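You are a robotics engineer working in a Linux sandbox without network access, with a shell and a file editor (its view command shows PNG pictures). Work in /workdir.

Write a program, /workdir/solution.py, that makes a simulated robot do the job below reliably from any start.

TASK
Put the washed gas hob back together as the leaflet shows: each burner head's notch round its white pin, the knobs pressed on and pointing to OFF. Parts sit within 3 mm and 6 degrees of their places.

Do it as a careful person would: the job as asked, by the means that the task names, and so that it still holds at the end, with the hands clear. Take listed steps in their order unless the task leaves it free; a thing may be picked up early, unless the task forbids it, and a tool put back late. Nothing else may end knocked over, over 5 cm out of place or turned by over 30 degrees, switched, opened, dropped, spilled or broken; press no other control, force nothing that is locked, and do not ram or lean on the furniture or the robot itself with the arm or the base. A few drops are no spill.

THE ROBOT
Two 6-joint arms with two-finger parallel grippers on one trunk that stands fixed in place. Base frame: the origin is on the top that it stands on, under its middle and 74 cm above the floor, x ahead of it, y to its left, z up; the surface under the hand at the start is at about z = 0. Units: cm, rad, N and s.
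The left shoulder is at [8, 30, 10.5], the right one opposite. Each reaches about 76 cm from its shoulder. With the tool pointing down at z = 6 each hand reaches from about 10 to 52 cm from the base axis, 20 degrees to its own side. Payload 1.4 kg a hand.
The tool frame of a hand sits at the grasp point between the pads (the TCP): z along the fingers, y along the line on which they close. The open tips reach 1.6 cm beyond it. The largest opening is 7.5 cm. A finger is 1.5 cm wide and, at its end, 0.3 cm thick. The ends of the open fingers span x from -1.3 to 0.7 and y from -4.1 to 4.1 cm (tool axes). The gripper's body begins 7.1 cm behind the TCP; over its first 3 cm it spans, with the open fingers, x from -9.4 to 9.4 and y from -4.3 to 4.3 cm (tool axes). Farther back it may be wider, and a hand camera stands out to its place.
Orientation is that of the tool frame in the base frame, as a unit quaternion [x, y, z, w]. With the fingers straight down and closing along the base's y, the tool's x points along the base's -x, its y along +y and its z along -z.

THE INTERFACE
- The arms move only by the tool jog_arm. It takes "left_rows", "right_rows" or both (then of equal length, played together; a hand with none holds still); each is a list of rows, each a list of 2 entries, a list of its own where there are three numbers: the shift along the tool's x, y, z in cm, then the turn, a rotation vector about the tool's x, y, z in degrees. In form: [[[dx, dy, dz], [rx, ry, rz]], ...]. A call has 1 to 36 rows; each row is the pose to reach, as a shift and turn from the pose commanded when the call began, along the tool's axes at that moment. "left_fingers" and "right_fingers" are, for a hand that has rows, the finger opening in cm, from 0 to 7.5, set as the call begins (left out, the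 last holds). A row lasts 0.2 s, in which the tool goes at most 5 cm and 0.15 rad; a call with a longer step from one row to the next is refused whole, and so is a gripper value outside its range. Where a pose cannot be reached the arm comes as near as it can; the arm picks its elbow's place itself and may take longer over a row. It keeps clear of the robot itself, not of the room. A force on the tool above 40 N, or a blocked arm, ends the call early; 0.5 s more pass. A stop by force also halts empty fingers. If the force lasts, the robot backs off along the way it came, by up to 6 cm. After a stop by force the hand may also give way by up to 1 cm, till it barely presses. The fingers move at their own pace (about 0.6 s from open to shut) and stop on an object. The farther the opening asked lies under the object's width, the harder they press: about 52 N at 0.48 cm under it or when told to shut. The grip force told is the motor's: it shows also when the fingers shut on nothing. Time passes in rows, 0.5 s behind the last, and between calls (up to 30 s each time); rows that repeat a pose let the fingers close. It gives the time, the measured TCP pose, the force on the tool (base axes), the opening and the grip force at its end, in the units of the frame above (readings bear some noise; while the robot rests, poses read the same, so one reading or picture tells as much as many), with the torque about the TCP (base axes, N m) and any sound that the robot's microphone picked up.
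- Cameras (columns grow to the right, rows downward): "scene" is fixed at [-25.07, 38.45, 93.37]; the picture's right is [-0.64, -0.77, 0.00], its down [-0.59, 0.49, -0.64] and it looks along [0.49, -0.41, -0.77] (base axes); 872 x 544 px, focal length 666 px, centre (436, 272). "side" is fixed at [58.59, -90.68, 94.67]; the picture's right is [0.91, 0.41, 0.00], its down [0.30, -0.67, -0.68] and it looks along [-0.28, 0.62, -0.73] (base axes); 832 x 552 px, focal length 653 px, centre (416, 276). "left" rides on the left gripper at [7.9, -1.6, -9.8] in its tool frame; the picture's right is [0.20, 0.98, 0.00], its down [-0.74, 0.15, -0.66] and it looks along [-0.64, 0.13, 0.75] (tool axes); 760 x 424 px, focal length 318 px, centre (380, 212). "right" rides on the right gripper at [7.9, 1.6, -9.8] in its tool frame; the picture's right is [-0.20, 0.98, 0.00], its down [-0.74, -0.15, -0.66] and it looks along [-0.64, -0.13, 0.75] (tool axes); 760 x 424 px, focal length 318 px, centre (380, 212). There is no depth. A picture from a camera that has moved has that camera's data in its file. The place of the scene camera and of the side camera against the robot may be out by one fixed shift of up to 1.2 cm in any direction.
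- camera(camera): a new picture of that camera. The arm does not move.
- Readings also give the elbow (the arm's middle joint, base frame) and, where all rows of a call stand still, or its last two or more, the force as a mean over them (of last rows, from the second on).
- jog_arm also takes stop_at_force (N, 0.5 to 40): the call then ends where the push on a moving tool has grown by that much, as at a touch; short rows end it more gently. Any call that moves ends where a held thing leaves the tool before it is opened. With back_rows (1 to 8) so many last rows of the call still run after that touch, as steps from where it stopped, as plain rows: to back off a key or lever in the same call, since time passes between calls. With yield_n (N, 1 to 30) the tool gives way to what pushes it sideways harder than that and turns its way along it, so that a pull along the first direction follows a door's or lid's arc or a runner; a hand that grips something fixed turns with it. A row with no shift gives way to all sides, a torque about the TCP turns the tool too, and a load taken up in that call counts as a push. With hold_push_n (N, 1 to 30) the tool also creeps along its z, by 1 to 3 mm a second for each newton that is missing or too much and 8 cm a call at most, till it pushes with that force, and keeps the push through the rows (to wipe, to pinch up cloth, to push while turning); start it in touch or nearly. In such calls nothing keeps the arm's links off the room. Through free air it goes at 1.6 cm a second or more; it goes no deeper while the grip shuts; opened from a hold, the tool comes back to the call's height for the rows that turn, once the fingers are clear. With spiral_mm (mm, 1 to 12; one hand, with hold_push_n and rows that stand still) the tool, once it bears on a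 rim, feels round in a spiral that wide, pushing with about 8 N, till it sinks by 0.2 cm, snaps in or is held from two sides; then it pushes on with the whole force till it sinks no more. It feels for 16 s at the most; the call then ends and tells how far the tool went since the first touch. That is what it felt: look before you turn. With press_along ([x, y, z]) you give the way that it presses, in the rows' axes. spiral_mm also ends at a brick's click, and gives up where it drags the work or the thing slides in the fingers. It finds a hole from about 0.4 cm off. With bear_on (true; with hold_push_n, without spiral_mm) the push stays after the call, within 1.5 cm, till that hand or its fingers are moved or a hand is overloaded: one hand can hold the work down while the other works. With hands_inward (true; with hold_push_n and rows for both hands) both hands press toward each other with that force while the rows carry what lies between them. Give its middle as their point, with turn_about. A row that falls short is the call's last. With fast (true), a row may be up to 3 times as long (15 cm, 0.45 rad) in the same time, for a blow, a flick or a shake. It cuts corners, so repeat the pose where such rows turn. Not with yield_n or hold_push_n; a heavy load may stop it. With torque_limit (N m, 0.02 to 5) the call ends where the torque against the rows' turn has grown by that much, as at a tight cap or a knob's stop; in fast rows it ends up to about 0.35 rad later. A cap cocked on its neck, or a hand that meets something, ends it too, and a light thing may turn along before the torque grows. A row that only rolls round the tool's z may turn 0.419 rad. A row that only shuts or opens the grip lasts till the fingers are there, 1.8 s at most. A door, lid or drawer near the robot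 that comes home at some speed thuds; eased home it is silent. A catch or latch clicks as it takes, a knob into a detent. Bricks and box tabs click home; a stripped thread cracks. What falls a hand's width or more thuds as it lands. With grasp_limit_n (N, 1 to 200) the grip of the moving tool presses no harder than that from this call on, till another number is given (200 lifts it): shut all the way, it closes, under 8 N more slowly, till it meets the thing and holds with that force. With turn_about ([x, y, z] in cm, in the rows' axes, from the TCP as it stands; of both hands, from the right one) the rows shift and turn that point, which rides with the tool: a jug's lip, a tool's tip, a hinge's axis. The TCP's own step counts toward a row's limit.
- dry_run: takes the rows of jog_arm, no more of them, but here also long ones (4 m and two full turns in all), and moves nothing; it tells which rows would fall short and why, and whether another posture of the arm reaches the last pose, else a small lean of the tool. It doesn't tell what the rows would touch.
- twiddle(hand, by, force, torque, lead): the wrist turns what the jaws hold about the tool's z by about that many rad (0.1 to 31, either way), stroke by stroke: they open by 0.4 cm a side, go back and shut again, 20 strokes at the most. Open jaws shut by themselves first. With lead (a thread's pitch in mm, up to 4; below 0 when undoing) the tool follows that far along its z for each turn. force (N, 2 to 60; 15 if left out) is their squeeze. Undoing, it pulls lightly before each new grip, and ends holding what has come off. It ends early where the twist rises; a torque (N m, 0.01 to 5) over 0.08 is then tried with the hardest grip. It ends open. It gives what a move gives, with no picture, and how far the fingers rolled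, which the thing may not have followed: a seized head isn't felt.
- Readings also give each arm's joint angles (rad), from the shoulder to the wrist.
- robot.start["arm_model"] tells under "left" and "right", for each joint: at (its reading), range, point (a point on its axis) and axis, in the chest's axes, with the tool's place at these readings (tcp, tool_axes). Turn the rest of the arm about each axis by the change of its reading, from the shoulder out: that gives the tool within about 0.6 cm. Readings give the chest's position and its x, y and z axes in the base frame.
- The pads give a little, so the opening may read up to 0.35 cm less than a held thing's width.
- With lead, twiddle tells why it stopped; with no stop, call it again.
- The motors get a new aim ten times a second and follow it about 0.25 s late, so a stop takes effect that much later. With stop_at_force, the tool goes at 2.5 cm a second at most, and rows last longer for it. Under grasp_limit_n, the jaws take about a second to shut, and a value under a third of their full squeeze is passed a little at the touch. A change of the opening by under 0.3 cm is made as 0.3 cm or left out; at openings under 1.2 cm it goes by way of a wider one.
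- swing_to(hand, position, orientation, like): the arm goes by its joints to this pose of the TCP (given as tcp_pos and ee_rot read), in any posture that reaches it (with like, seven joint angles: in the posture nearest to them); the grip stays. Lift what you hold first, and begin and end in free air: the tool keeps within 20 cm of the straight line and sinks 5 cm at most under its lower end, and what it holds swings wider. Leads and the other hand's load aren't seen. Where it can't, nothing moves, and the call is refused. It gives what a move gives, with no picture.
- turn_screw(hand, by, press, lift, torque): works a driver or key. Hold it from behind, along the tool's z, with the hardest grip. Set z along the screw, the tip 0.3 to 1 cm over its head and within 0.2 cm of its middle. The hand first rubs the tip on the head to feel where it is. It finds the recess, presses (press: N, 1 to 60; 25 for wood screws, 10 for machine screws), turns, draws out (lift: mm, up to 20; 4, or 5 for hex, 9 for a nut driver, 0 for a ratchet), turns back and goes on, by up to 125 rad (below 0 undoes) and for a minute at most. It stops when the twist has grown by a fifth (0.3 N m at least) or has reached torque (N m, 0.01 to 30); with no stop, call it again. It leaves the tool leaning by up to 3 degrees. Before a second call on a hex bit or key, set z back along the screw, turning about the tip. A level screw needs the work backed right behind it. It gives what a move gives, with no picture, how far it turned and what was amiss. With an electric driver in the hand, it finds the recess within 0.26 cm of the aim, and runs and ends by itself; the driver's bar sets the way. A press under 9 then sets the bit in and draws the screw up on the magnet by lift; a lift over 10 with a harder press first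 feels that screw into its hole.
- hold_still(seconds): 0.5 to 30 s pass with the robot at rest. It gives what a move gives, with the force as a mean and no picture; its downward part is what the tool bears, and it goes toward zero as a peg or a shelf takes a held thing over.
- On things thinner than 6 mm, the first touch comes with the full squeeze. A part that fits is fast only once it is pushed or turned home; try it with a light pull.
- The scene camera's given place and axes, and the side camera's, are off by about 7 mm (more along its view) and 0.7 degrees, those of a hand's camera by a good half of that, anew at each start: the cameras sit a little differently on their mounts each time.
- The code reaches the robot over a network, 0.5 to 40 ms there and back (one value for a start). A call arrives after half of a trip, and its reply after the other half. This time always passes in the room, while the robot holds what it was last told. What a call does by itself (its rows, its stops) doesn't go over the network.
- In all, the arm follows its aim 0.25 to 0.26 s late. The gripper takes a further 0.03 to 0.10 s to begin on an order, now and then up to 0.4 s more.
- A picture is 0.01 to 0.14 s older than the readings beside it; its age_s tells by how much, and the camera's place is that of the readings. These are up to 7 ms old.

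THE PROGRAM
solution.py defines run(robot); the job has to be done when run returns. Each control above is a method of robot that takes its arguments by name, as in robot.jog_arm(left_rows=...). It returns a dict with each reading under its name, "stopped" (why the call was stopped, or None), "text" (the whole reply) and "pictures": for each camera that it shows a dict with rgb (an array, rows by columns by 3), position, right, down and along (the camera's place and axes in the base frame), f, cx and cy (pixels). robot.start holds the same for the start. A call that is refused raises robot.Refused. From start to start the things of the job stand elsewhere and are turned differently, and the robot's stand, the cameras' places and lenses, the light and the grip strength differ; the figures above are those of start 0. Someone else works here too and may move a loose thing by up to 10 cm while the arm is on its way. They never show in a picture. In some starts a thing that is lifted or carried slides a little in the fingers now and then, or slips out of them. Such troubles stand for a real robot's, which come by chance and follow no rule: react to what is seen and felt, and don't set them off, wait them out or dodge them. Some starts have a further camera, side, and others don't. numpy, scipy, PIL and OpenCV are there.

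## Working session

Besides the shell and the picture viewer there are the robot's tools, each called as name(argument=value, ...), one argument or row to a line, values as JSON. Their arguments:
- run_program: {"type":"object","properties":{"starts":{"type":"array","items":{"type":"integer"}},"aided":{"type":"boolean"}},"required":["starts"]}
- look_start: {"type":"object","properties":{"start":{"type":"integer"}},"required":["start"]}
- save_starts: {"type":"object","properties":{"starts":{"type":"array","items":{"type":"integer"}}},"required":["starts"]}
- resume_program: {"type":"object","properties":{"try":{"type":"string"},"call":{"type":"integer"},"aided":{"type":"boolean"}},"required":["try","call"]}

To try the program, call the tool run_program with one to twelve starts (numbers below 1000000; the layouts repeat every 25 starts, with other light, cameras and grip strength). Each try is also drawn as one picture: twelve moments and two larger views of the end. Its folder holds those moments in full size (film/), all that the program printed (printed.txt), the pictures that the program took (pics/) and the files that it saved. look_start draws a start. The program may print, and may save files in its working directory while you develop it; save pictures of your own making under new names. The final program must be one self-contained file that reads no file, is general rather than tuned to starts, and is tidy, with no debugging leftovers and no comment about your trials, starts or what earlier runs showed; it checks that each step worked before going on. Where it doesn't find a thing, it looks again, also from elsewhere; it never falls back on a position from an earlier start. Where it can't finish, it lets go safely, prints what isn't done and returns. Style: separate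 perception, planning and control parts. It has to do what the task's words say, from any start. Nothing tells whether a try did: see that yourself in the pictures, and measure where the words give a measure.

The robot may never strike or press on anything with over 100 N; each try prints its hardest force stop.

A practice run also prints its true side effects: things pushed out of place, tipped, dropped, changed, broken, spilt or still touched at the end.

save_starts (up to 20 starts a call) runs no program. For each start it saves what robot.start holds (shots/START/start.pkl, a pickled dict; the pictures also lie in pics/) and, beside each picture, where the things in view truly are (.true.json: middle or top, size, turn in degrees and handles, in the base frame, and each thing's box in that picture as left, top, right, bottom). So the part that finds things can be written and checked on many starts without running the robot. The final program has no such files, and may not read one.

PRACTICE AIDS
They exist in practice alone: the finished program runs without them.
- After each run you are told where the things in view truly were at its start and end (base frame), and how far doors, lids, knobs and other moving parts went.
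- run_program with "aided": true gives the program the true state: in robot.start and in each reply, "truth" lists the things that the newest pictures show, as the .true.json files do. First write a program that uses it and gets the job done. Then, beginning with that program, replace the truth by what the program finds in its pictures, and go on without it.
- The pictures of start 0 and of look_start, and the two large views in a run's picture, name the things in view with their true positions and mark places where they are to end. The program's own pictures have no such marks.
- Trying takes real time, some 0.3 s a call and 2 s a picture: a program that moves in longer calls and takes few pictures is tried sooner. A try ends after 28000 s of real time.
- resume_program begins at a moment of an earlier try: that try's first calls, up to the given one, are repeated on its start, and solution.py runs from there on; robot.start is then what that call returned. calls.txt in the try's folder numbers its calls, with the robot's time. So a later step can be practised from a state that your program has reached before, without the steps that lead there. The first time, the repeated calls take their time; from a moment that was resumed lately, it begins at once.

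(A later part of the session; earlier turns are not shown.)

```bash
cd /workdir/dev; cat p1_geom.py p2_models.py
```

```text
import contextlib
import copy
import itertools

import cv2
import numpy as np
from scipy.linalg import block_diag
from scipy.spatial import ConvexHull
from scipy.spatial.transform import Rotation

# ======================================================================================
# Geometry: poses are 4x4 matrices, lengths are in cm
# ======================================================================================

UP = np.array([0.0, 0.0, 1.0])
rad = np.radians


def pose(position=(0, 0, 0), rotation=None):
    T = np.eye(4)
    T[:3, 3] = position
    if rotation is not None:
        T[:3, :3] = rotation
    return T


def turn(vector):
    return cv2.Rodrigues(np.asarray(vector, float))[0]


def turn_vector(R):
    return Rotation.from_matrix(R[:3, :3]).as_rotvec()


def flat(x, y, z=0.0, yaw=0.0):
    """An upright pose."""
    return pose((x, y, z), turn((0, 0, yaw)))


def inv(T):
    return pose(-T[:3, :3].T @ T[:3, 3], T[:3, :3].T)


def apply(T, points):
    return np.asarray(points, float) @ T[:3, :3].T + T[:3, 3]


def shifted(T, shift):
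    return pose(T[:3, 3] + shift, T[:3, :3])


def yaw_of(T):
    return np.arctan2(T[1, 0] - T[0, 1], T[0, 0] + T[1, 1])


def tilt_of(T):
    return np.arccos(np.clip(T[2, 2], -1, 1))


def wrap(angle, period=2 * np.pi):
    return (angle + period / 2) % period - period / 2


def norm(v):
    return np.linalg.norm(v, axis=-1)


def unit(v):
    return v / (norm(v)[..., None] + 1e-12)


def twist(T):
    return np.r_[T[:3, 3], turn_vector(T)]


def from_twist(v):
    return pose(v[:3], turn(v[3:]))


class Tube:
    """An upright cylinder, hollow if it has an inner radius."""

    def __init__(self, radius, z0, z1, inner=0.0, at=(0.0, 0.0)):
        self.radius, self.z0, self.z1, self.inner, self.at = radius, z0, z1, inner, np.array(at, float)
        self.bounds = np.r_[self.at - radius, z0], np.r_[self.at + radius, z1]

    def entry(self, origin, rays, shrink):
        """Ray parameter at which each ray enters the solid (inf where it misses)."""
        o, d = origin[:2] - self.at, rays[:, :2]
        a, b = (d * d).sum(1) + 1e-12, d @ o

        def span(r):
            square = b * b - a * (o @ o - r * r)
            root = np.sqrt(np.maximum(square, 0))
            return (-b - root) / a, (-b + root) / a, square > 0

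        dz = np.where(np.abs(rays[:, 2]) < 1e-9, 1e-9, rays[:, 2])
        ta, tb = (self.z0 + shrink - origin[2]) / dz, (self.z1 - shrink - origin[2]) / dz
        near, far, hit = span(self.radius - shrink)
        near = np.maximum(np.maximum(near, np.minimum(ta, tb)), 0)
        far = np.minimum(far, np.maximum(ta, tb))
        if self.inner:
            near_in, far_in, hit_in = span(self.inner + shrink)
            near = np.where(hit_in & (near >= near_in) & (near < far_in), far_in, near)
        return np.where(hit & (near < far), near, np.inf)

    def distance(self, points):
        r, z = norm(points[..., :2] - self.at), points[..., 2]
        across = np.maximum(r - self.radius, self.inner - r) if self.inner else r - self.radius
        along = np.maximum(z - self.z1, self.z0 - z)
        return np.where((across > 0) & (along > 0), np.hypot(across, along), np.maximum(across, along))


class Rod:
    """Everything within a radius of a line segment."""

    def __init__(self, a, b, radius):
        self.a, self.span, self.radius = np.asarray(a, float), np.subtract(b, a), radius
        self.bounds = np.minimum(a, b) - radius, np.maximum(a, b) + radius

    def entry(self, origin, rays, shrink):
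        """Where each ray passes closest to the rod's axis, if it goes through the rod."""
        squares, offset = (rays * rays).sum(1), self.a - origin

        def across(v):
            return v - rays * ((rays @ v) / squares)[:, None]

        a, b = across(offset), across(self.span)
        s = np.clip(-(a * b).sum(1) / ((b * b).sum(1) + 1e-9), 0, 1)[:, None]
        t = ((offset + s * self.span) * rays).sum(1) / squares
        return np.where((norm(a + s * b) < self.radius - shrink) & (t > 0), t, np.inf)

    def distance(self, points):
        s = np.clip((points - self.a) @ self.span / (self.span @ self.span + 1e-9), 0, 1)
        return norm(points - self.a - s[..., None] * self.span) - self.radius


class Block:
    """The convex hull of some corners."""

    def __init__(self, corners):
        self.corners = np.asarray(corners, float)
        self.planes = np.unique(ConvexHull(self.corners).equations.round(5), axis=0)
        self.bounds = self.corners.min(0), self.corners.max(0)

    @classmethod
    def box(cls, xs, ys, zs, T=np.eye(4)):
        return cls(apply(T, [(x, y, z) for x in xs for y in ys for z in zs]))

    def entry(self, origin, rays, shrink):
        rate = rays @ self.planes[:, :3].T
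        rate = np.where(np.abs(rate) < 1e-9, 1e-9, rate)
        t = -(self.planes[:, :3] @ origin + self.planes[:, 3] + shrink) / rate
        near = np.maximum(np.where(rate < 0, t, -np.inf).max(1), 0)
        far = np.where(rate > 0, t, np.inf).min(1)
        return np.where(near < far, near, np.inf)

    def distance(self, points):
        return (points @ self.planes[:, :3].T + self.planes[:, 3]).max(-1)


class Shape:
    """A rigid thing: the solids it is made of and samples of the edges that show in a picture.

    Each sample has a point, a tangent, a direction towards its brighter side (or zero) and a tag.
    """

    def __init__(self, solids=(), dark=False):
        self.dark = dark
        self.solids, self.limbs, self.tags = list(solids), [], []
        self.samples = np.zeros((0, 10))

    def _tag(self, tag):
        if tag not in self.tags:
            self.tags.append(tag)
        return self.tags.index(tag)

    def numbers(self, tags):
        return [i for i, tag in enumerate(self.tags) if tag in tags]

    def _add(self, points, tangents, bright, tag):
        rows = np.c_[points, tangents, bright, np.full(len(points), self._tag(tag))]
        self.samples = np.r_[self.samples, rows]

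    def circle(self, radius, z, count, at=(0, 0), bright=0, tag="outline", gap=0.0):
        """bright: +1 if brighter outside, -1 if inside; gap: half the angle left out round +x."""
        a = gap + (np.arange(count) + 0.5) / count * 2 * (np.pi - gap)
        out = np.c_[np.cos(a), np.sin(a), 0 * a]
        self._add(radius * out + (*at, z), np.cross(UP, out), bright * out, tag)

    def line(self, a, b, count, bright=(0, 0, 0), tag="outline", T=np.eye(4)):
        a, b = apply(T, [a, b])
        s = (np.arange(count)[:, None] + 0.5) / count
        self._add(a + s * (b - a), np.tile(unit(b - a), (count, 1)), np.tile(T[:3, :3] @ bright, (count, 1)), tag)

    def limb(self, radius, z0, z1, count, at=(0, 0), bright=0, tag="outline"):
        """The two lines along which an upright cylinder turns away from the viewer."""
        self.limbs.append((radius, z0, z1, count, np.array(at, float), bright, self._tag(tag)))

    def edges(self, eye):
        rows = [self.samples]
        for radius, z0, z1, count, at, bright, tag in self.limbs:
            d = eye[:2] - at
            z = z0 + (np.arange(count) + 0.5) / count * (z1 - z0)
            for sign in (-1, 1):
                a = np.arctan2(d[1], d[0]) + sign * np.arccos(min(1.0, radius / (norm(d) + 1e-9)))
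                out = np.array([np.cos(a), np.sin(a), 0])
                row = np.tile(np.r_[at + radius * out[:2], 0, UP, bright * out, tag], (count, 1))
                row[:, 2] = z
                rows.append(row)
        return np.concatenate(rows)

    def entry(self, T, origin, rays, shrink=0.03):
        origin, rays = apply(inv(T), origin), rays @ T[:3, :3]
        return np.min([solid.entry(origin, rays, shrink) for solid in self.solids], axis=0)

    def distance(self, T, points):
        """From each point to the shape; beyond a hand's width it is only a lower bound."""
        points = apply(inv(T), points)
        low, high = np.min([s.bounds[0] for s in self.solids], 0), np.max([s.bounds[1] for s in self.solids], 0)
        distance = np.maximum(low - points, points - high).max(-1)
        near = distance < 9
        if near.any():
            distance[near] = np.min([solid.distance(points[near]) for solid in self.solids], axis=0)
        return distance


# ======================================================================================
# What the things look like
# ======================================================================================
# The hob's frame lies in the middle of its top, x towards the back (where OFF is), y to the left.
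# A part's frame lies under its middle; x is a head's notch, a knob's mark or a support's prong.

HOB_TOP = 5.0
HOB_HALF = (12.35, 18.85)
BURNERS = {"large": (3.59, 9.5), "small": (3.59, -9.5)}
SPINDLES = [(-8.715, 6.0), (-8.715, -6.0)]
DOTS = [(x + dx, y + dy, r) for x, y in SPINDLES for dx, dy, r in ((0.21, 2.87, 0.42), (-2.135, 1.93, 0.236))]
WALL_AT = 35.6
FLANGE, FLANGE_TOP = 3.05, 0.44
CUP_TOP = 2.33
SPINDLE_TOP = 1.4
HEAD_BOTTOM, HEAD_TOP = 1.17, 2.57
CAP_BOTTOM, CAP_RIM = 0.66, 1.31
KNOB_BASE, KNOB_TOP = 1.28, 2.91
FINGER_TIP = 1.27
FINGER_LEVELS = [(FINGER_TIP, -0.52, 0.66, 0, 0.26), (-1.425, -2.62, 0.68, 0, 0.745), (-5.3, -6.49, 0.7, 0.36, 2.353)]


def hob_shape():
    shape, (hx, hy), z = Shape(), HOB_HALF, -0.16
    shape.solids.append(Block.box((-hx, hx), (-hy, hy), (-HOB_TOP, z)))
    for s in (1, -1):
        shape.line((s * hx, 0.5 - hy, z), (s * hx, hy - 0.5, z), 36, tag="rounded")
        shape.line((0.5 - hx, s * hy, z), (hx - 0.5, s * hy, z), 24, tag="rounded")
    for at, outer, inner, pin in ((BURNERS["large"], 1.944, 1.43, 2.48), (BURNERS["small"], 1.345, 0.827, 1.88)):
        pin = (at[0] - pin, at[1])
        shape.solids += [Tube(FLANGE, 0, FLANGE_TOP, at=at), Tube(outer, 0, CUP_TOP, inner, at), Tube(0.246, 0, 2.9, at=pin)]
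        shape.circle(FLANGE, 0, 36, at, tag="flange")
        shape.circle(FLANGE, FLANGE_TOP, 36, at, tag="flange")
        shape.circle(outer, CUP_TOP, 28, at, tag="cup")
        shape.circle(inner, CUP_TOP, 28, at, bright=1, tag="cup")
        shape.limb(outer, FLANGE_TOP, CUP_TOP, 5, at, tag="cup")
        shape.limb(0.246, FLANGE_TOP, 2.8, 6, pin, tag="pin")
    for at in SPINDLES:
        shape.solids.append(Tube(0.29, 0, SPINDLE_TOP - 0.12, at=at))
        shape.limb(0.29, 0.1, SPINDLE_TOP - 0.2, 7, at, 1, "spindle")
        shape.circle(0.29, 0, 8, at, 1, "spindle")
    for x, y, radius in DOTS:
        shape.circle(radius, 0.01, 14, (x, y), 1, "dot")
    return shape


def ring_shape():
    shape = Shape(dark=True)
    shape.solids += [Tube(5.82, 0, 1.73, 5.6), Tube(5.91, 0, 0.07, 3.11)]
    for radius, z, count in ((5.91, 0, 64), (5.82, 1.73, 64), (3.11, 0.035, 56)):
        shape.circle(radius, z, count)
    shape.limb(5.87, 0.2, 1.6, 3)
    return shape


def support_shape():
    shape = Shape(dark=True)
    inner, outer, hoop, post, end, tip, half, under, top = 6.154, 6.9, 1.185, 6.19, 6.88, 2.045, 0.367, 5.04, 6.13
    shape.solids.append(Tube(outer, 0.03, hoop, inner))
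    for radius in (inner, outer):
        for z in (0.03, hoop):
            shape.circle(radius, z, 56)
    for k in range(4):
        T = flat(0, 0, 0, k * np.pi / 2)
        shape.solids += [Block.box((tip, end), (-half, half), (under, top), T),
                         Block.box((post, end), (-half, half), (0.03, top), T)]
        for y in (-half, half):
            for a, b, count in (((tip, top), (end, top), 7), ((tip, under), (post, under), 6), ((tip, under), (tip, top), 1),
                                ((end, hoop), (end, top), 6), ((post, hoop), (post, under), 6)):
                shape.line((a[0], y, a[1]), (b[0], y, b[1]), count, tag="prong", T=T)
        for x, z in ((tip, under), (tip, top), (end, top)):
            shape.line((x, -half, z), (x, half, z), 1, tag="prong", T=T)
    return shape


def knob_shape():
    shape = Shape(dark=True)
    length, half, ridge, mark = 1.615, 0.565, 2.79, (0.174, 1.469, 0.164)
    shape.solids += [Tube(1.79, 0, 0.2), Tube(1.69, 0, KNOB_BASE),
                     Block.box((-length, length), (-half, half), (KNOB_BASE, ridge))]
    shape.circle(1.79, 0, 40)
    shape.circle(1.69, KNOB_BASE, 40)
    shape.limb(1.71, 0.1, KNOB_BASE, 4)
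    for s in (1, -1):
        shape.line((0.2 - length, s * half, ridge), (length - 0.2, s * half, ridge), 10, tag="bar")
        shape.line((s * length, 0.15 - half, ridge), (s * length, half - 0.15, ridge), 3, tag="bar")
        for y in (0.445, -0.445):
            shape.line((s * 1.635, y, 1.9), (s * 1.635, y, ridge), 4, tag="bar")
        shape.line((mark[0], s * mark[2], KNOB_TOP), (mark[1], s * mark[2], KNOB_TOP), 6, (0, -s, 0), "mark")
        shape.line((mark[s < 0], -mark[2], KNOB_TOP), (mark[s < 0], mark[2], KNOB_TOP), 2, (s, 0, 0), "mark")
    return shape


def cap_shape(radius, spigot):
    shape = Shape(dark=True)
    shape.solids += [Tube(radius, CAP_BOTTOM, CAP_RIM), Tube(spigot, 0, CAP_BOTTOM)]
    shape.circle(radius, CAP_BOTTOM, 56)
    shape.circle(radius, CAP_RIM, 56, tag="rim")
    shape.limb(radius, CAP_BOTTOM, CAP_RIM, 2)
    return shape


def head_shape(radius, recess, spigot, notch, first_slot):
    shape, floor = Shape(), 1.66
    shape.slots = np.linspace(first_slot, 2 * np.pi - first_slot, 19)
    shape.solids += [Tube(radius, HEAD_BOTTOM, HEAD_TOP, recess), Tube(radius, HEAD_BOTTOM, floor),
                     Tube(spigot, 0, HEAD_BOTTOM)]
    shape.circle(radius, HEAD_BOTTOM, 40, gap=notch)
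    shape.limb(radius, HEAD_BOTTOM, HEAD_TOP, 4)
    shape.circle(recess, HEAD_TOP, 28, tag="recess")
    shape.circle(0.487, 1.8, 14, bright=1, tag="dot")
    for a in (shape.slots[1:] + shape.slots[:-1]) / 2:
        shape.line((radius, -0.15, HEAD_TOP), (radius, 0.15, HEAD_TOP), 2, T=flat(0, 0, 0, a))
    for s in (1, -1):
        for a in shape.slots:
            T = flat(0, 0, 0, a)
            shape.line((radius - 0.3, s * 0.08, HEAD_TOP), (radius - 0.05, s * 0.08, HEAD_TOP), 1, (0, s, 0), "slot", T)
            shape.line((radius, s * 0.08, HEAD_TOP - 0.55), (radius, s * 0.08, HEAD_TOP - 0.2), 1, (0, s, 0), "slot", T)
        shape.line((radius - 0.85, 0, HEAD_TOP), (radius - 0.05, 0, HEAD_TOP), 4, tag="notch", T=flat(0, 0, 0, s * notch))
    shape.line((radius - 0.9, -0.3, HEAD_TOP), (radius - 0.9, 0.3, HEAD_TOP), 4, tag="notch")
    return shape


def finger_shape(sign):
    """One finger of a shut gripper, in the tool's frame."""
    shape = Shape(dark=True)
    levels = [np.array([(x, sign * y, z) for x in (back, front) for y in (inner, outer)])
              for z, back, front, inner, outer in FINGER_LEVELS]
    for lower, upper in zip(levels, levels[1:]):
        shape.solids.append(Block(np.r_[lower, upper]))
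        for a, b in zip(lower, upper):
            shape.line(a, b, 12)
    for i, j in ((0, 1), (2, 3), (0, 2), (1, 3)):
        shape.line(levels[0][i], levels[0][j], 2)
    shape.solids.append(Block.box((-8, 0.85), (sign * 0.2, sign * 2.5), (-9, -5.2)))
    return shape


class Kind:
    """A kind of thing. `period` is the turn after which it is the same again (0 if it is round).

    `circles` are what it is first spotted by: (radius, z of the near half, z of the far half, bright side).
    `face` is a circle (radius, z) on its top, where its colour is read.
    """

    def __init__(self, name, shape, height, period, weight, circles, face):
        self.name, self.family, self.shape, self.weight = name, name.split()[-1], shape, weight
        self.radius, self.height, self.period, self.circles, self.face = circles[0][0], height, period, circles, face


def head_kind(size, weight, radius, recess, *details):
    return Kind(size + " burner head", head_shape(radius, recess, *details), HEAD_TOP, 2 * np.pi, weight,
                [(radius, HEAD_BOTTOM, HEAD_TOP, 1), (recess, HEAD_TOP, HEAD_TOP, 1)], (recess + 0.4, HEAD_TOP))


def cap_kind(size, weight, radius, spigot):
    return Kind(size + " burner cap", cap_shape(radius, spigot), 1.5, 0, weight,
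                [(radius, CAP_BOTTOM - 0.2, CAP_RIM, 1)], (radius - 0.6, CAP_RIM))


FINGERS = {sign: finger_shape(sign) for sign in (1, -1)}
PALM = Shape([Block.box((-9, 0.8), (-6.5, 6.5), (-12, -6.5))])
MAST = Shape([Tube(5.0, 0, 5), Rod((0, 0, 5), (-1, 0, 10), 3.6), Rod((-1, 0, 8), (-16, 0, 57), 2.2),
              Rod((-16, 0, 57), (-15, 0, 70), 2.4), Rod((-13, -4, 69), (-13, 4, 69), 4.8)])
HOB = Kind("hob", hob_shape(), CUP_TOP, 2 * np.pi, 0, [(FLANGE, 0, FLANGE_TOP, 1)], (2.5, FLANGE_TOP))
RING = Kind("spill ring", ring_shape(), 1.8, 0, 1.1, [(5.9, 0, 1.7, 1), (3.11, 0.05, 0.05, -1)], (4.5, 0.1))
SUPPORT = Kind("pan support", support_shape(), 6.15, np.pi / 2, 4.7, [(6.9, 0, 1.18, 1), (6.15, 1.18, 0, -1)], (6.5, 0.6))
KNOB = Kind("knob", knob_shape(), KNOB_TOP, 2 * np.pi, 0.2, [(1.75, 0, KNOB_BASE, 1)], (1.2, KNOB_BASE))
HEADS = {"large": head_kind("large", 1.2, 2.9, 1.638, 1.35, rad(11.9), rad(28.9)),
         "small": head_kind("small", 0.7, 2.3, 1.035, 0.75, rad(17.25), rad(33.7))}
CAPS = {"large": cap_kind("large", 1.6, 2.9, 1.5), "small": cap_kind("small", 0.9, 2.3, 0.9)}
ROUND_TAGS, TURNED_TAGS = ("outline", "rim", "recess", "dot"), ("prong", "bar", "mark", "slot", "notch")
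KINDS = [RING, *HEADS.values(), *CAPS.values(), SUPPORT, KNOB]
```

```bash
cd /workdir/dev; cat p3_fit.py p4_kin.py
```

```text
# ======================================================================================
# Perception: fitting shapes to pictures
# ======================================================================================

SHARP = 11  # pixels to the cm from which fine details, such as a head's notch and slots, can be told apart


class View:
    """One picture. Poses called `seen` are in its camera's frame (right, down, along)."""

    def __init__(self, picture):
        self.owner, self.wobble = None, np.r_[[0.02] * 3, [rad(0.03)] * 3]
        self.rgb = np.asarray(picture["rgb"], np.float32)
        self.grey = 0.5 * (self.rgb[..., 1] + self.rgb[..., 2])
        self.f = float(picture["f"])
        self.centre = np.array([picture["cx"], picture["cy"]], float) - 0.5
        axes = np.c_[picture["right"], picture["down"], picture["along"]]
        self.told = pose(picture["position"], Rotation.from_matrix(axes).as_matrix())
        self.size = np.array(self.grey.shape[::-1])
        self.blockers = []

    def place(self, errors):
        """The camera's pose, given the errors of its owner."""
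        return self.told @ from_twist(errors) if len(errors) else self.told

    def pinned(self, camera):
        """The same view, with its camera's pose taken as known."""
        view = View.__new__(View)
        view.__dict__.update(self.__dict__, owner=None, told=camera, wobble=np.full(6, 1e-4))
        return view

    def pixels(self, points):
        return self.f * points[..., :2] / np.maximum(points[..., 2:], 1e-3) + self.centre

    def rays(self, pixels):
        return np.c_[(pixels - self.centre) / self.f, np.ones(len(pixels))]

    def inside(self, pixels, margin=2):
        return np.all((pixels > margin) & (pixels < self.size - 1 - margin), axis=-1)

    def read(self, pixels, image=None):
        grid = np.asarray(pixels, np.float32).reshape(len(pixels), -1, 2)
        image = self.grey if image is None else image
        values = cv2.remap(image, grid, None, cv2.INTER_LINEAR, borderMode=cv2.BORDER_REPLICATE)
        return values.reshape(pixels.shape[:-1] + image.shape[2:])

    def in_sight(self, points, others=()):
        """Which of these points are in the picture and hidden by nothing that is known."""
        clear = (points[:, 2] > 1) & self.inside(self.pixels(points))
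        for shape, seen in list(self.blockers) + list(others):
            if clear.any():
                clear[clear] = shape.entry(seen, np.zeros(3), points[clear]) > 0.999
        return clear


class Edges:
    """The edge samples of a shape that a view should show.

    Of a dark shape only the outline counts, and from close by its "rim" too. From close by, a "rounded" edge
    counts only as an outline.
    """

    def __init__(self, view, shape, seen, others=(), tags=None):
        rows = shape.edges(inv(seen)[:3, 3])
        index = np.arange(len(rows))
        if tags is not None:
            index = index[np.isin(rows[:, 9], shape.numbers(tags))]
        points = apply(seen, rows[index, :3])
        index = index[shape.entry(seen, np.zeros(3), points) > 0.999]
        self.view, self.shape = view, shape
        self._take(rows, index, seen)
        if len(index):
            covered = [np.isfinite(shape.entry(seen, np.zeros(3), view.rays(self.at + s * self.normal), 0.0))
                       for s in (-2.0, 2.0)]
            outward = covered[0].astype(int) - covered[1]
            sharp = view.f >= SHARP * apply(seen, self.points)[:, 2]
            if shape.dark:
                sign = np.where(self.sign == 0, outward, self.sign)
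                rows[index, 6:9] = (sign * self.turned)[:, None] * np.cross(rows[index, 3:6], self.sight)
                index = index[(sign != 0) | sharp & self.tagged("rim")]
            else:
                index = index[(outward != 0) | ~(sharp & self.tagged("rounded"))]
            self._take(rows, index, seen)
        self.total = len(index)
        points = apply(seen, self.points)
        clear = view.in_sight(points, others)
        for s in (-2.5, 2.5):
            beside = view.rays(self.at + s * self.normal) * points[:, 2:]
            clear &= view.in_sight(beside, others)
        self._take(rows, index[clear], seen)

    def _take(self, rows, index, seen):
        self.index, self.points, self.tag = index, rows[index, :3], rows[index, 9].astype(int)
        tangents, bright = rows[index, 3:6], rows[index, 6:9]
        self.at = self.project(seen)
        along = unit(self.view.pixels(apply(seen, self.points + 0.01 * tangents)) - self.at)
        self.normal = np.c_[along[:, 1], -along[:, 0]]
        self.sight = unit(self.points - inv(seen)[:3, 3])

        def side(direction):
            moved = self.view.pixels(apply(seen, self.points + 0.01 * direction)) - self.at
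            return np.sign((moved * self.normal).sum(1).round(6))

        self.sign, self.turned = side(bright), side(np.cross(tangents, self.sight))

    def tagged(self, *tags):
        return np.isin(self.tag, self.shape.numbers(tags))

    def project(self, seen):
        return self.view.pixels(apply(seen, self.points))

    def measure(self, reach):
        """Finds for each sample the likeliest edge within `reach` pixels along its normal."""
        count = len(self.at)
        self.found, self.strength = self.at.copy(), np.zeros(count)
        if not count:
            return self
        steps = np.arange(-reach - 1.5, reach + 1.6, 0.5)
        tangent = np.c_[-self.normal[:, 1], self.normal[:, 0]]
        line = self.at[:, None] + steps[:, None] * self.normal[:, None]
        profile = sum(self.view.read(line + s * tangent[:, None]) for s in (-1.2, -0.4, 0.4, 1.2)) / 4
        low, high, steps = profile[:, :-4], profile[:, 4:], steps[2:-2]
        slope = (high - low + profile[:, 3:-1] - profile[:, 1:-3]) / 2
        level = (high + low).mean(1, keepdims=True) / 2 + 30
        slope = np.where(self.sign[:, None] == 0, np.abs(slope), slope * self.sign[:, None]) / level
        left, mid, right = slope[:, :-2], slope[:, 1:-1], slope[:, 2:]
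        peak = (mid >= left) & (mid > right) & (mid > 0.02)
        merit = peak * np.sqrt(np.abs(mid)) * np.exp(-0.5 * (steps[1:-1] / reach) ** 2)
        row, best = np.arange(count), merit.argmax(1)
        a, b, c = left[row, best], mid[row, best], right[row, best]
        offset = steps[1:-1][best] + 0.25 * np.clip((a - c) / (a - 2 * b + c - 1e-9), -1, 1)
        self.found = self.at + offset[:, None] * self.normal
        self.strength = peak[row, best] * np.clip(b / 0.12, 0, 1)
        return self

    def misfit(self, seen):
        return ((self.project(seen) - self.found) * self.normal).sum(1)

    def agreement(self, tolerance=1.0):
        """Per sample, from 0 to 1: how well an edge lies where it should."""
        error = ((self.at - self.found) * self.normal).sum(1)
        return self.strength * np.exp(-0.5 * (error / tolerance) ** 2)


class Target:
    """A shape in a view, whose pose there is a function of the unknowns of a fit."""

    def __init__(self, view, shape, seen, others=None, tags=None):
        self.view, self.shape, self.seen, self.tags = view, shape, seen, tags
        self.others = others or (lambda x: ())

    def edges(self, x):
        return Edges(self.view, self.shape, self.seen(x), self.others(x), self.tags)


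class Fit:
    """Adjusts unknowns, each zero give or take its `spread`, till the targets' edges lie on the pictures'."""

    NOISE = 0.7

    def __init__(self, targets, spread, start=None, reaches=(6, 4, 3, 2, 2)):
        prior = np.diag(1 / np.asarray(spread, float) ** 2)
        x = np.zeros(len(prior)) if start is None else np.array(start, float)
        info = prior
        for reach in reaches:
            edges = [target.edges(x).measure(reach) for target in targets]
            for scale in (reach / 2, reach / 3, reach / 4):
                info, pull = prior.copy(), prior @ x
                for target, e in zip(targets, edges):
                    error = e.misfit(target.seen(x))
                    slopes = np.array([e.misfit(target.seen(x + h)) - error for h in 1e-4 * np.eye(len(x))]) / 1e-4
                    weight = e.strength / (1 + (error / scale) ** 2) ** 2 / max(self.NOISE, reach / 3) ** 2
                    info += (slopes * weight) @ slopes.T
                    pull += (slopes * weight) @ error
                x = x - np.linalg.solve(info, pull)
        self.x, self.covariance = x, np.linalg.inv(info)
        self.edges = [target.edges(x).measure(2) for target in targets]
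        agreement = np.concatenate([e.agreement() for e in self.edges])
        self.count = len(agreement)
        self.shown = self.count / max(1, sum(e.total for e in self.edges))
        self.score = agreement.sum() / (self.count + 3)

    def merit(self):
        return self.score - 0.002 * self.x @ self.x


def best_shift(edges, reach, slack=2.5):
    """The shift in the picture, of up to `reach` pixels, that lays the most samples on edges like theirs."""
    view, reach = edges[0].view, int(reach)
    at, normal, sign = (np.concatenate([getattr(e, name) for e in edges]) for name in ("at", "normal", "sign"))
    smooth = cv2.GaussianBlur(view.grey, (0, 0), 1.0)
    level = cv2.blur(view.grey, (9, 9)) + 30
    gx, gy = (cv2.Sobel(smooth, cv2.CV_32F, *d, ksize=3) / (4 * level) for d in ((1, 0), (0, 1)))
    size = np.hypot(gx, gy) + 1e-6
    total = np.zeros((2 * reach + 1,) * 2, np.float32)
    heading = np.arctan2(normal[:, 1], normal[:, 0]) + np.pi * (sign < 0)
    sector = np.round(heading / (np.pi / 8)).astype(int) % np.where(sign == 0, 8, 16) + 16 * (sign == 0)
    spot = cv2.getStructuringElement(cv2.MORPH_ELLIPSE, (2 * int(slack) + 1,) * 2)
    for k in np.unique(sector):
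        facing = (gx * np.cos(k * np.pi / 8) + gy * np.sin(k * np.pi / 8)) / size
        facing = np.abs(facing) if k >= 16 else np.maximum(facing, 0)
        layer = cv2.dilate((facing ** 8 * np.minimum(size / 0.12, 1)).astype(np.float32), spot)
        layer = np.pad(cv2.GaussianBlur(layer, (0, 0), slack / 2), reach)
        for u, v in np.round(at[sector == k]).astype(int):
            total += layer[v:v + 2 * reach + 1, u:u + 2 * reach + 1]
    v, u = np.mgrid[-reach:reach + 1, -reach:reach + 1]
    total *= 1 - 0.15 * (u * u + v * v) / reach ** 2
    best = total.argmax()
    return np.array([u.flat[best], v.flat[best]], float)


# ======================================================================================
# The arms' kinematics
# ======================================================================================

DOWN = np.diag([-1.0, 1.0, -1.0])


def turns(axis, angles):
    """Rotation matrices about a coordinate axis, one for each angle."""
    angles = np.asarray(angles, float)
    i, j = (axis + 1) % 3, (axis + 2) % 3
    R = np.zeros(angles.shape + (3, 3))
    R[..., axis, axis] = 1
    R[..., i, i] = R[..., j, j] = np.cos(angles)
    R[..., j, i] = np.sin(angles)
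    R[..., i, j] = -R[..., j, i]
    return R


def poses(positions, rotations):
    T = np.zeros(np.broadcast_shapes(positions.shape[:-1], rotations.shape[:-2]) + (4, 4))
    T[..., :3, :3], T[..., :3, 3], T[..., 3, 3] = rotations, positions, 1
    return T


def tool_axes(heading, lean):
    """The fingers point down and lean towards `heading`; the camera is on the other side."""
    return turns(2, heading) @ turns(1, -np.asarray(lean)) @ DOWN


class Arm:
    """Joints, in this order: azimuth, shoulder, elbow, wrist pitch, wrist yaw, roll. All methods take arrays."""

    SHOULDER, UPPER, FORE, WRIST, HAND = (2.0, 0, 10.5), (0, 0, 26.4), (24.5, 0, 6.0), (7.4, 0, 0), (4.4, 0, 16.63)
    TOOL = np.array([[0.0, 0, 1], [0, 1, 0], [-1, 0, 0]])
    HAND_RODS = [((-2, 0, -12), (9, 0, -12.5), 3.6), ((-4, -4, -8.5), (-4, 4, -8.5), 4.5),
                 ((-2.5, 4, -5), (0, 3.9, 0), 2.2), ((-2.5, -4, -5), (0, -3.9, 0), 2.2)]
    STIFFNESS = np.array([8000, 8000, 8000, 1000, 1000, 1000])  # N cm per rad
    READINGS = [0, 1, 3, 4, 5, 6]
    ZERO = np.array([0, 0, np.pi / 2, 0, np.pi / 2, 0])

    def __init__(self, start, side):
        model = start["arm_model"][side]
        self.base = np.r_[np.add(model["point"][0], start["chest position"])[:2].round(1), 0]
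        self.offsets = np.zeros(6)
        mirror = np.sign(model["axis"][0][2])
        self.signs = np.array([mirror, 1, 1, 1, -mirror, mirror])
        ends = (np.array(model["range"])[self.READINGS].T - self.ZERO) * self.signs
        self.low, self.high = ends.min(0), ends.max(0)

    def erring(self, errors):
        """The arm as it truly is, given the errors of its six joints and of its place."""
        arm = copy.copy(self)
        arm.offsets, arm.base = errors[:6], self.base + errors[6:]
        return arm

    def joints(self, reading):
        return (np.array(reading)[self.READINGS] - self.ZERO) * self.signs

    def reading(self, q):
        return np.insert(q * self.signs + self.ZERO, 2, 0.0)

    def chain(self, q):
        """The tool's pose, the joints' places from shoulder to wrist, and the axes of the wrist's link."""
        q = np.asarray(q, float) + self.offsets
        R = turns(2, q[..., 0])
        places = [self.base + R @ self.SHOULDER]
        for i, link in ((1, self.UPPER), (2, self.FORE), (3, self.WRIST)):
            R = R @ turns(1, q[..., i])
            places.append(places[-1] + R @ link)
        axes = R @ turns(2, q[..., 4]) @ turns(0, q[..., 5]) @ self.TOOL
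        return poses(places[-1] + axes @ self.HAND, axes), places, R

    def tool(self, q):
        return self.chain(q)[0]

    def effort(self, q, point, lift):
        """How far beyond q the joints must be sent for a point in the tool's frame to bear an upright force."""
        heights = (self.tool(q[..., None, :] + 1e-4 * np.eye(7, 6)) @ (*point, 1))[..., 2]
        return np.asarray(lift)[..., None] * (heights[..., :6] - heights[..., 6:]) / 1e-4 / self.STIFFNESS

    def bend(self, out, up):
        """Shoulder and elbow that put the forearm's end so far from the shoulder, and the stretch then left."""
        upper, fore, span = self.UPPER[2], np.hypot(self.FORE[0], self.FORE[2]), np.hypot(out, up)
        bend = np.arccos(np.clip((span ** 2 - upper ** 2 - fore ** 2) / (2 * upper * fore), -1, 1))
        shoulder = np.arctan2(out, up) - np.arctan2(fore * np.sin(bend), upper + fore * np.cos(bend))
        return shoulder, bend - np.arctan2(self.FORE[0], self.FORE[2]), upper + fore - span

    def solve(self, T):
        """The joints for tool poses, and by how many cm the arm could still stretch (below 0: out of reach)."""
        wrist = T[..., :3, 3] - T[..., :3, :3] @ self.HAND - self.base
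        azimuth = np.arctan2(wrist[..., 1], wrist[..., 0])
        local = turns(2, -azimuth) @ T[..., :3, :3] @ self.TOOL.T
        pitch = wrap(np.arctan2(-local[..., 2, 0], local[..., 0, 0]) - np.pi / 2) + np.pi / 2
        yaw = np.arcsin(np.clip(local[..., 1, 0], -1, 1))
        roll = np.arctan2(-local[..., 1, 2], local[..., 1, 1])
        shoulder, elbow, stretch = self.bend(norm(wrist[..., :2]) - self.WRIST[0] * np.cos(pitch) - self.SHOULDER[0],
                                             wrist[..., 2] + self.WRIST[0] * np.sin(pitch) - self.SHOULDER[2])
        return np.stack([azimuth, shoulder, elbow, pitch - shoulder - elbow, yaw, roll], -1) - self.offsets, stretch

    def room(self, q):
        """How far the joints are from the nearest end of a range."""
        return np.minimum(q - self.low, self.high - q).min(-1)

    def links(self, q):
        """The arm down to the gripper's body, as rods: (one end, other end, radius)."""
        T, (shoulder, elbow, fore, wrist), axes = self.chain(q)
        bend = elbow + turns(2, q[..., 0]) @ turns(1, q[..., 1] + q[..., 2]) @ (3.0, 0, 5.0)
        palm = T[..., :3, 3] + T[..., :3, :3] @ (-4.4, 0, -11.5)
        return [(shoulder, elbow, 3.9), (elbow, bend, 5.0), (bend, fore, 3.9), (fore, wrist, 4.6),
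                (wrist, wrist + axes @ (0, 0, 5.5), 3.9), (wrist, palm, 4.8)]

    def body(self, q, whole=True):
        """The arm as it hides things and stands in the way; if not whole, then only up to the elbow."""
        rods = [(self.base + 3 * UP, self.base + 9 * UP, 4.8)] + self.links(q)
        rods += [(*apply(self.tool(q), ends), radius) for *ends, radius in self.HAND_RODS]
        plate = Block.box((-3.9, 3.9), (-10.2, 10.2), (0, 0.6), pose(self.base))
        return Shape([plate] + [Rod(*rod) for rod in (rods if whole else rods[:2])])
```

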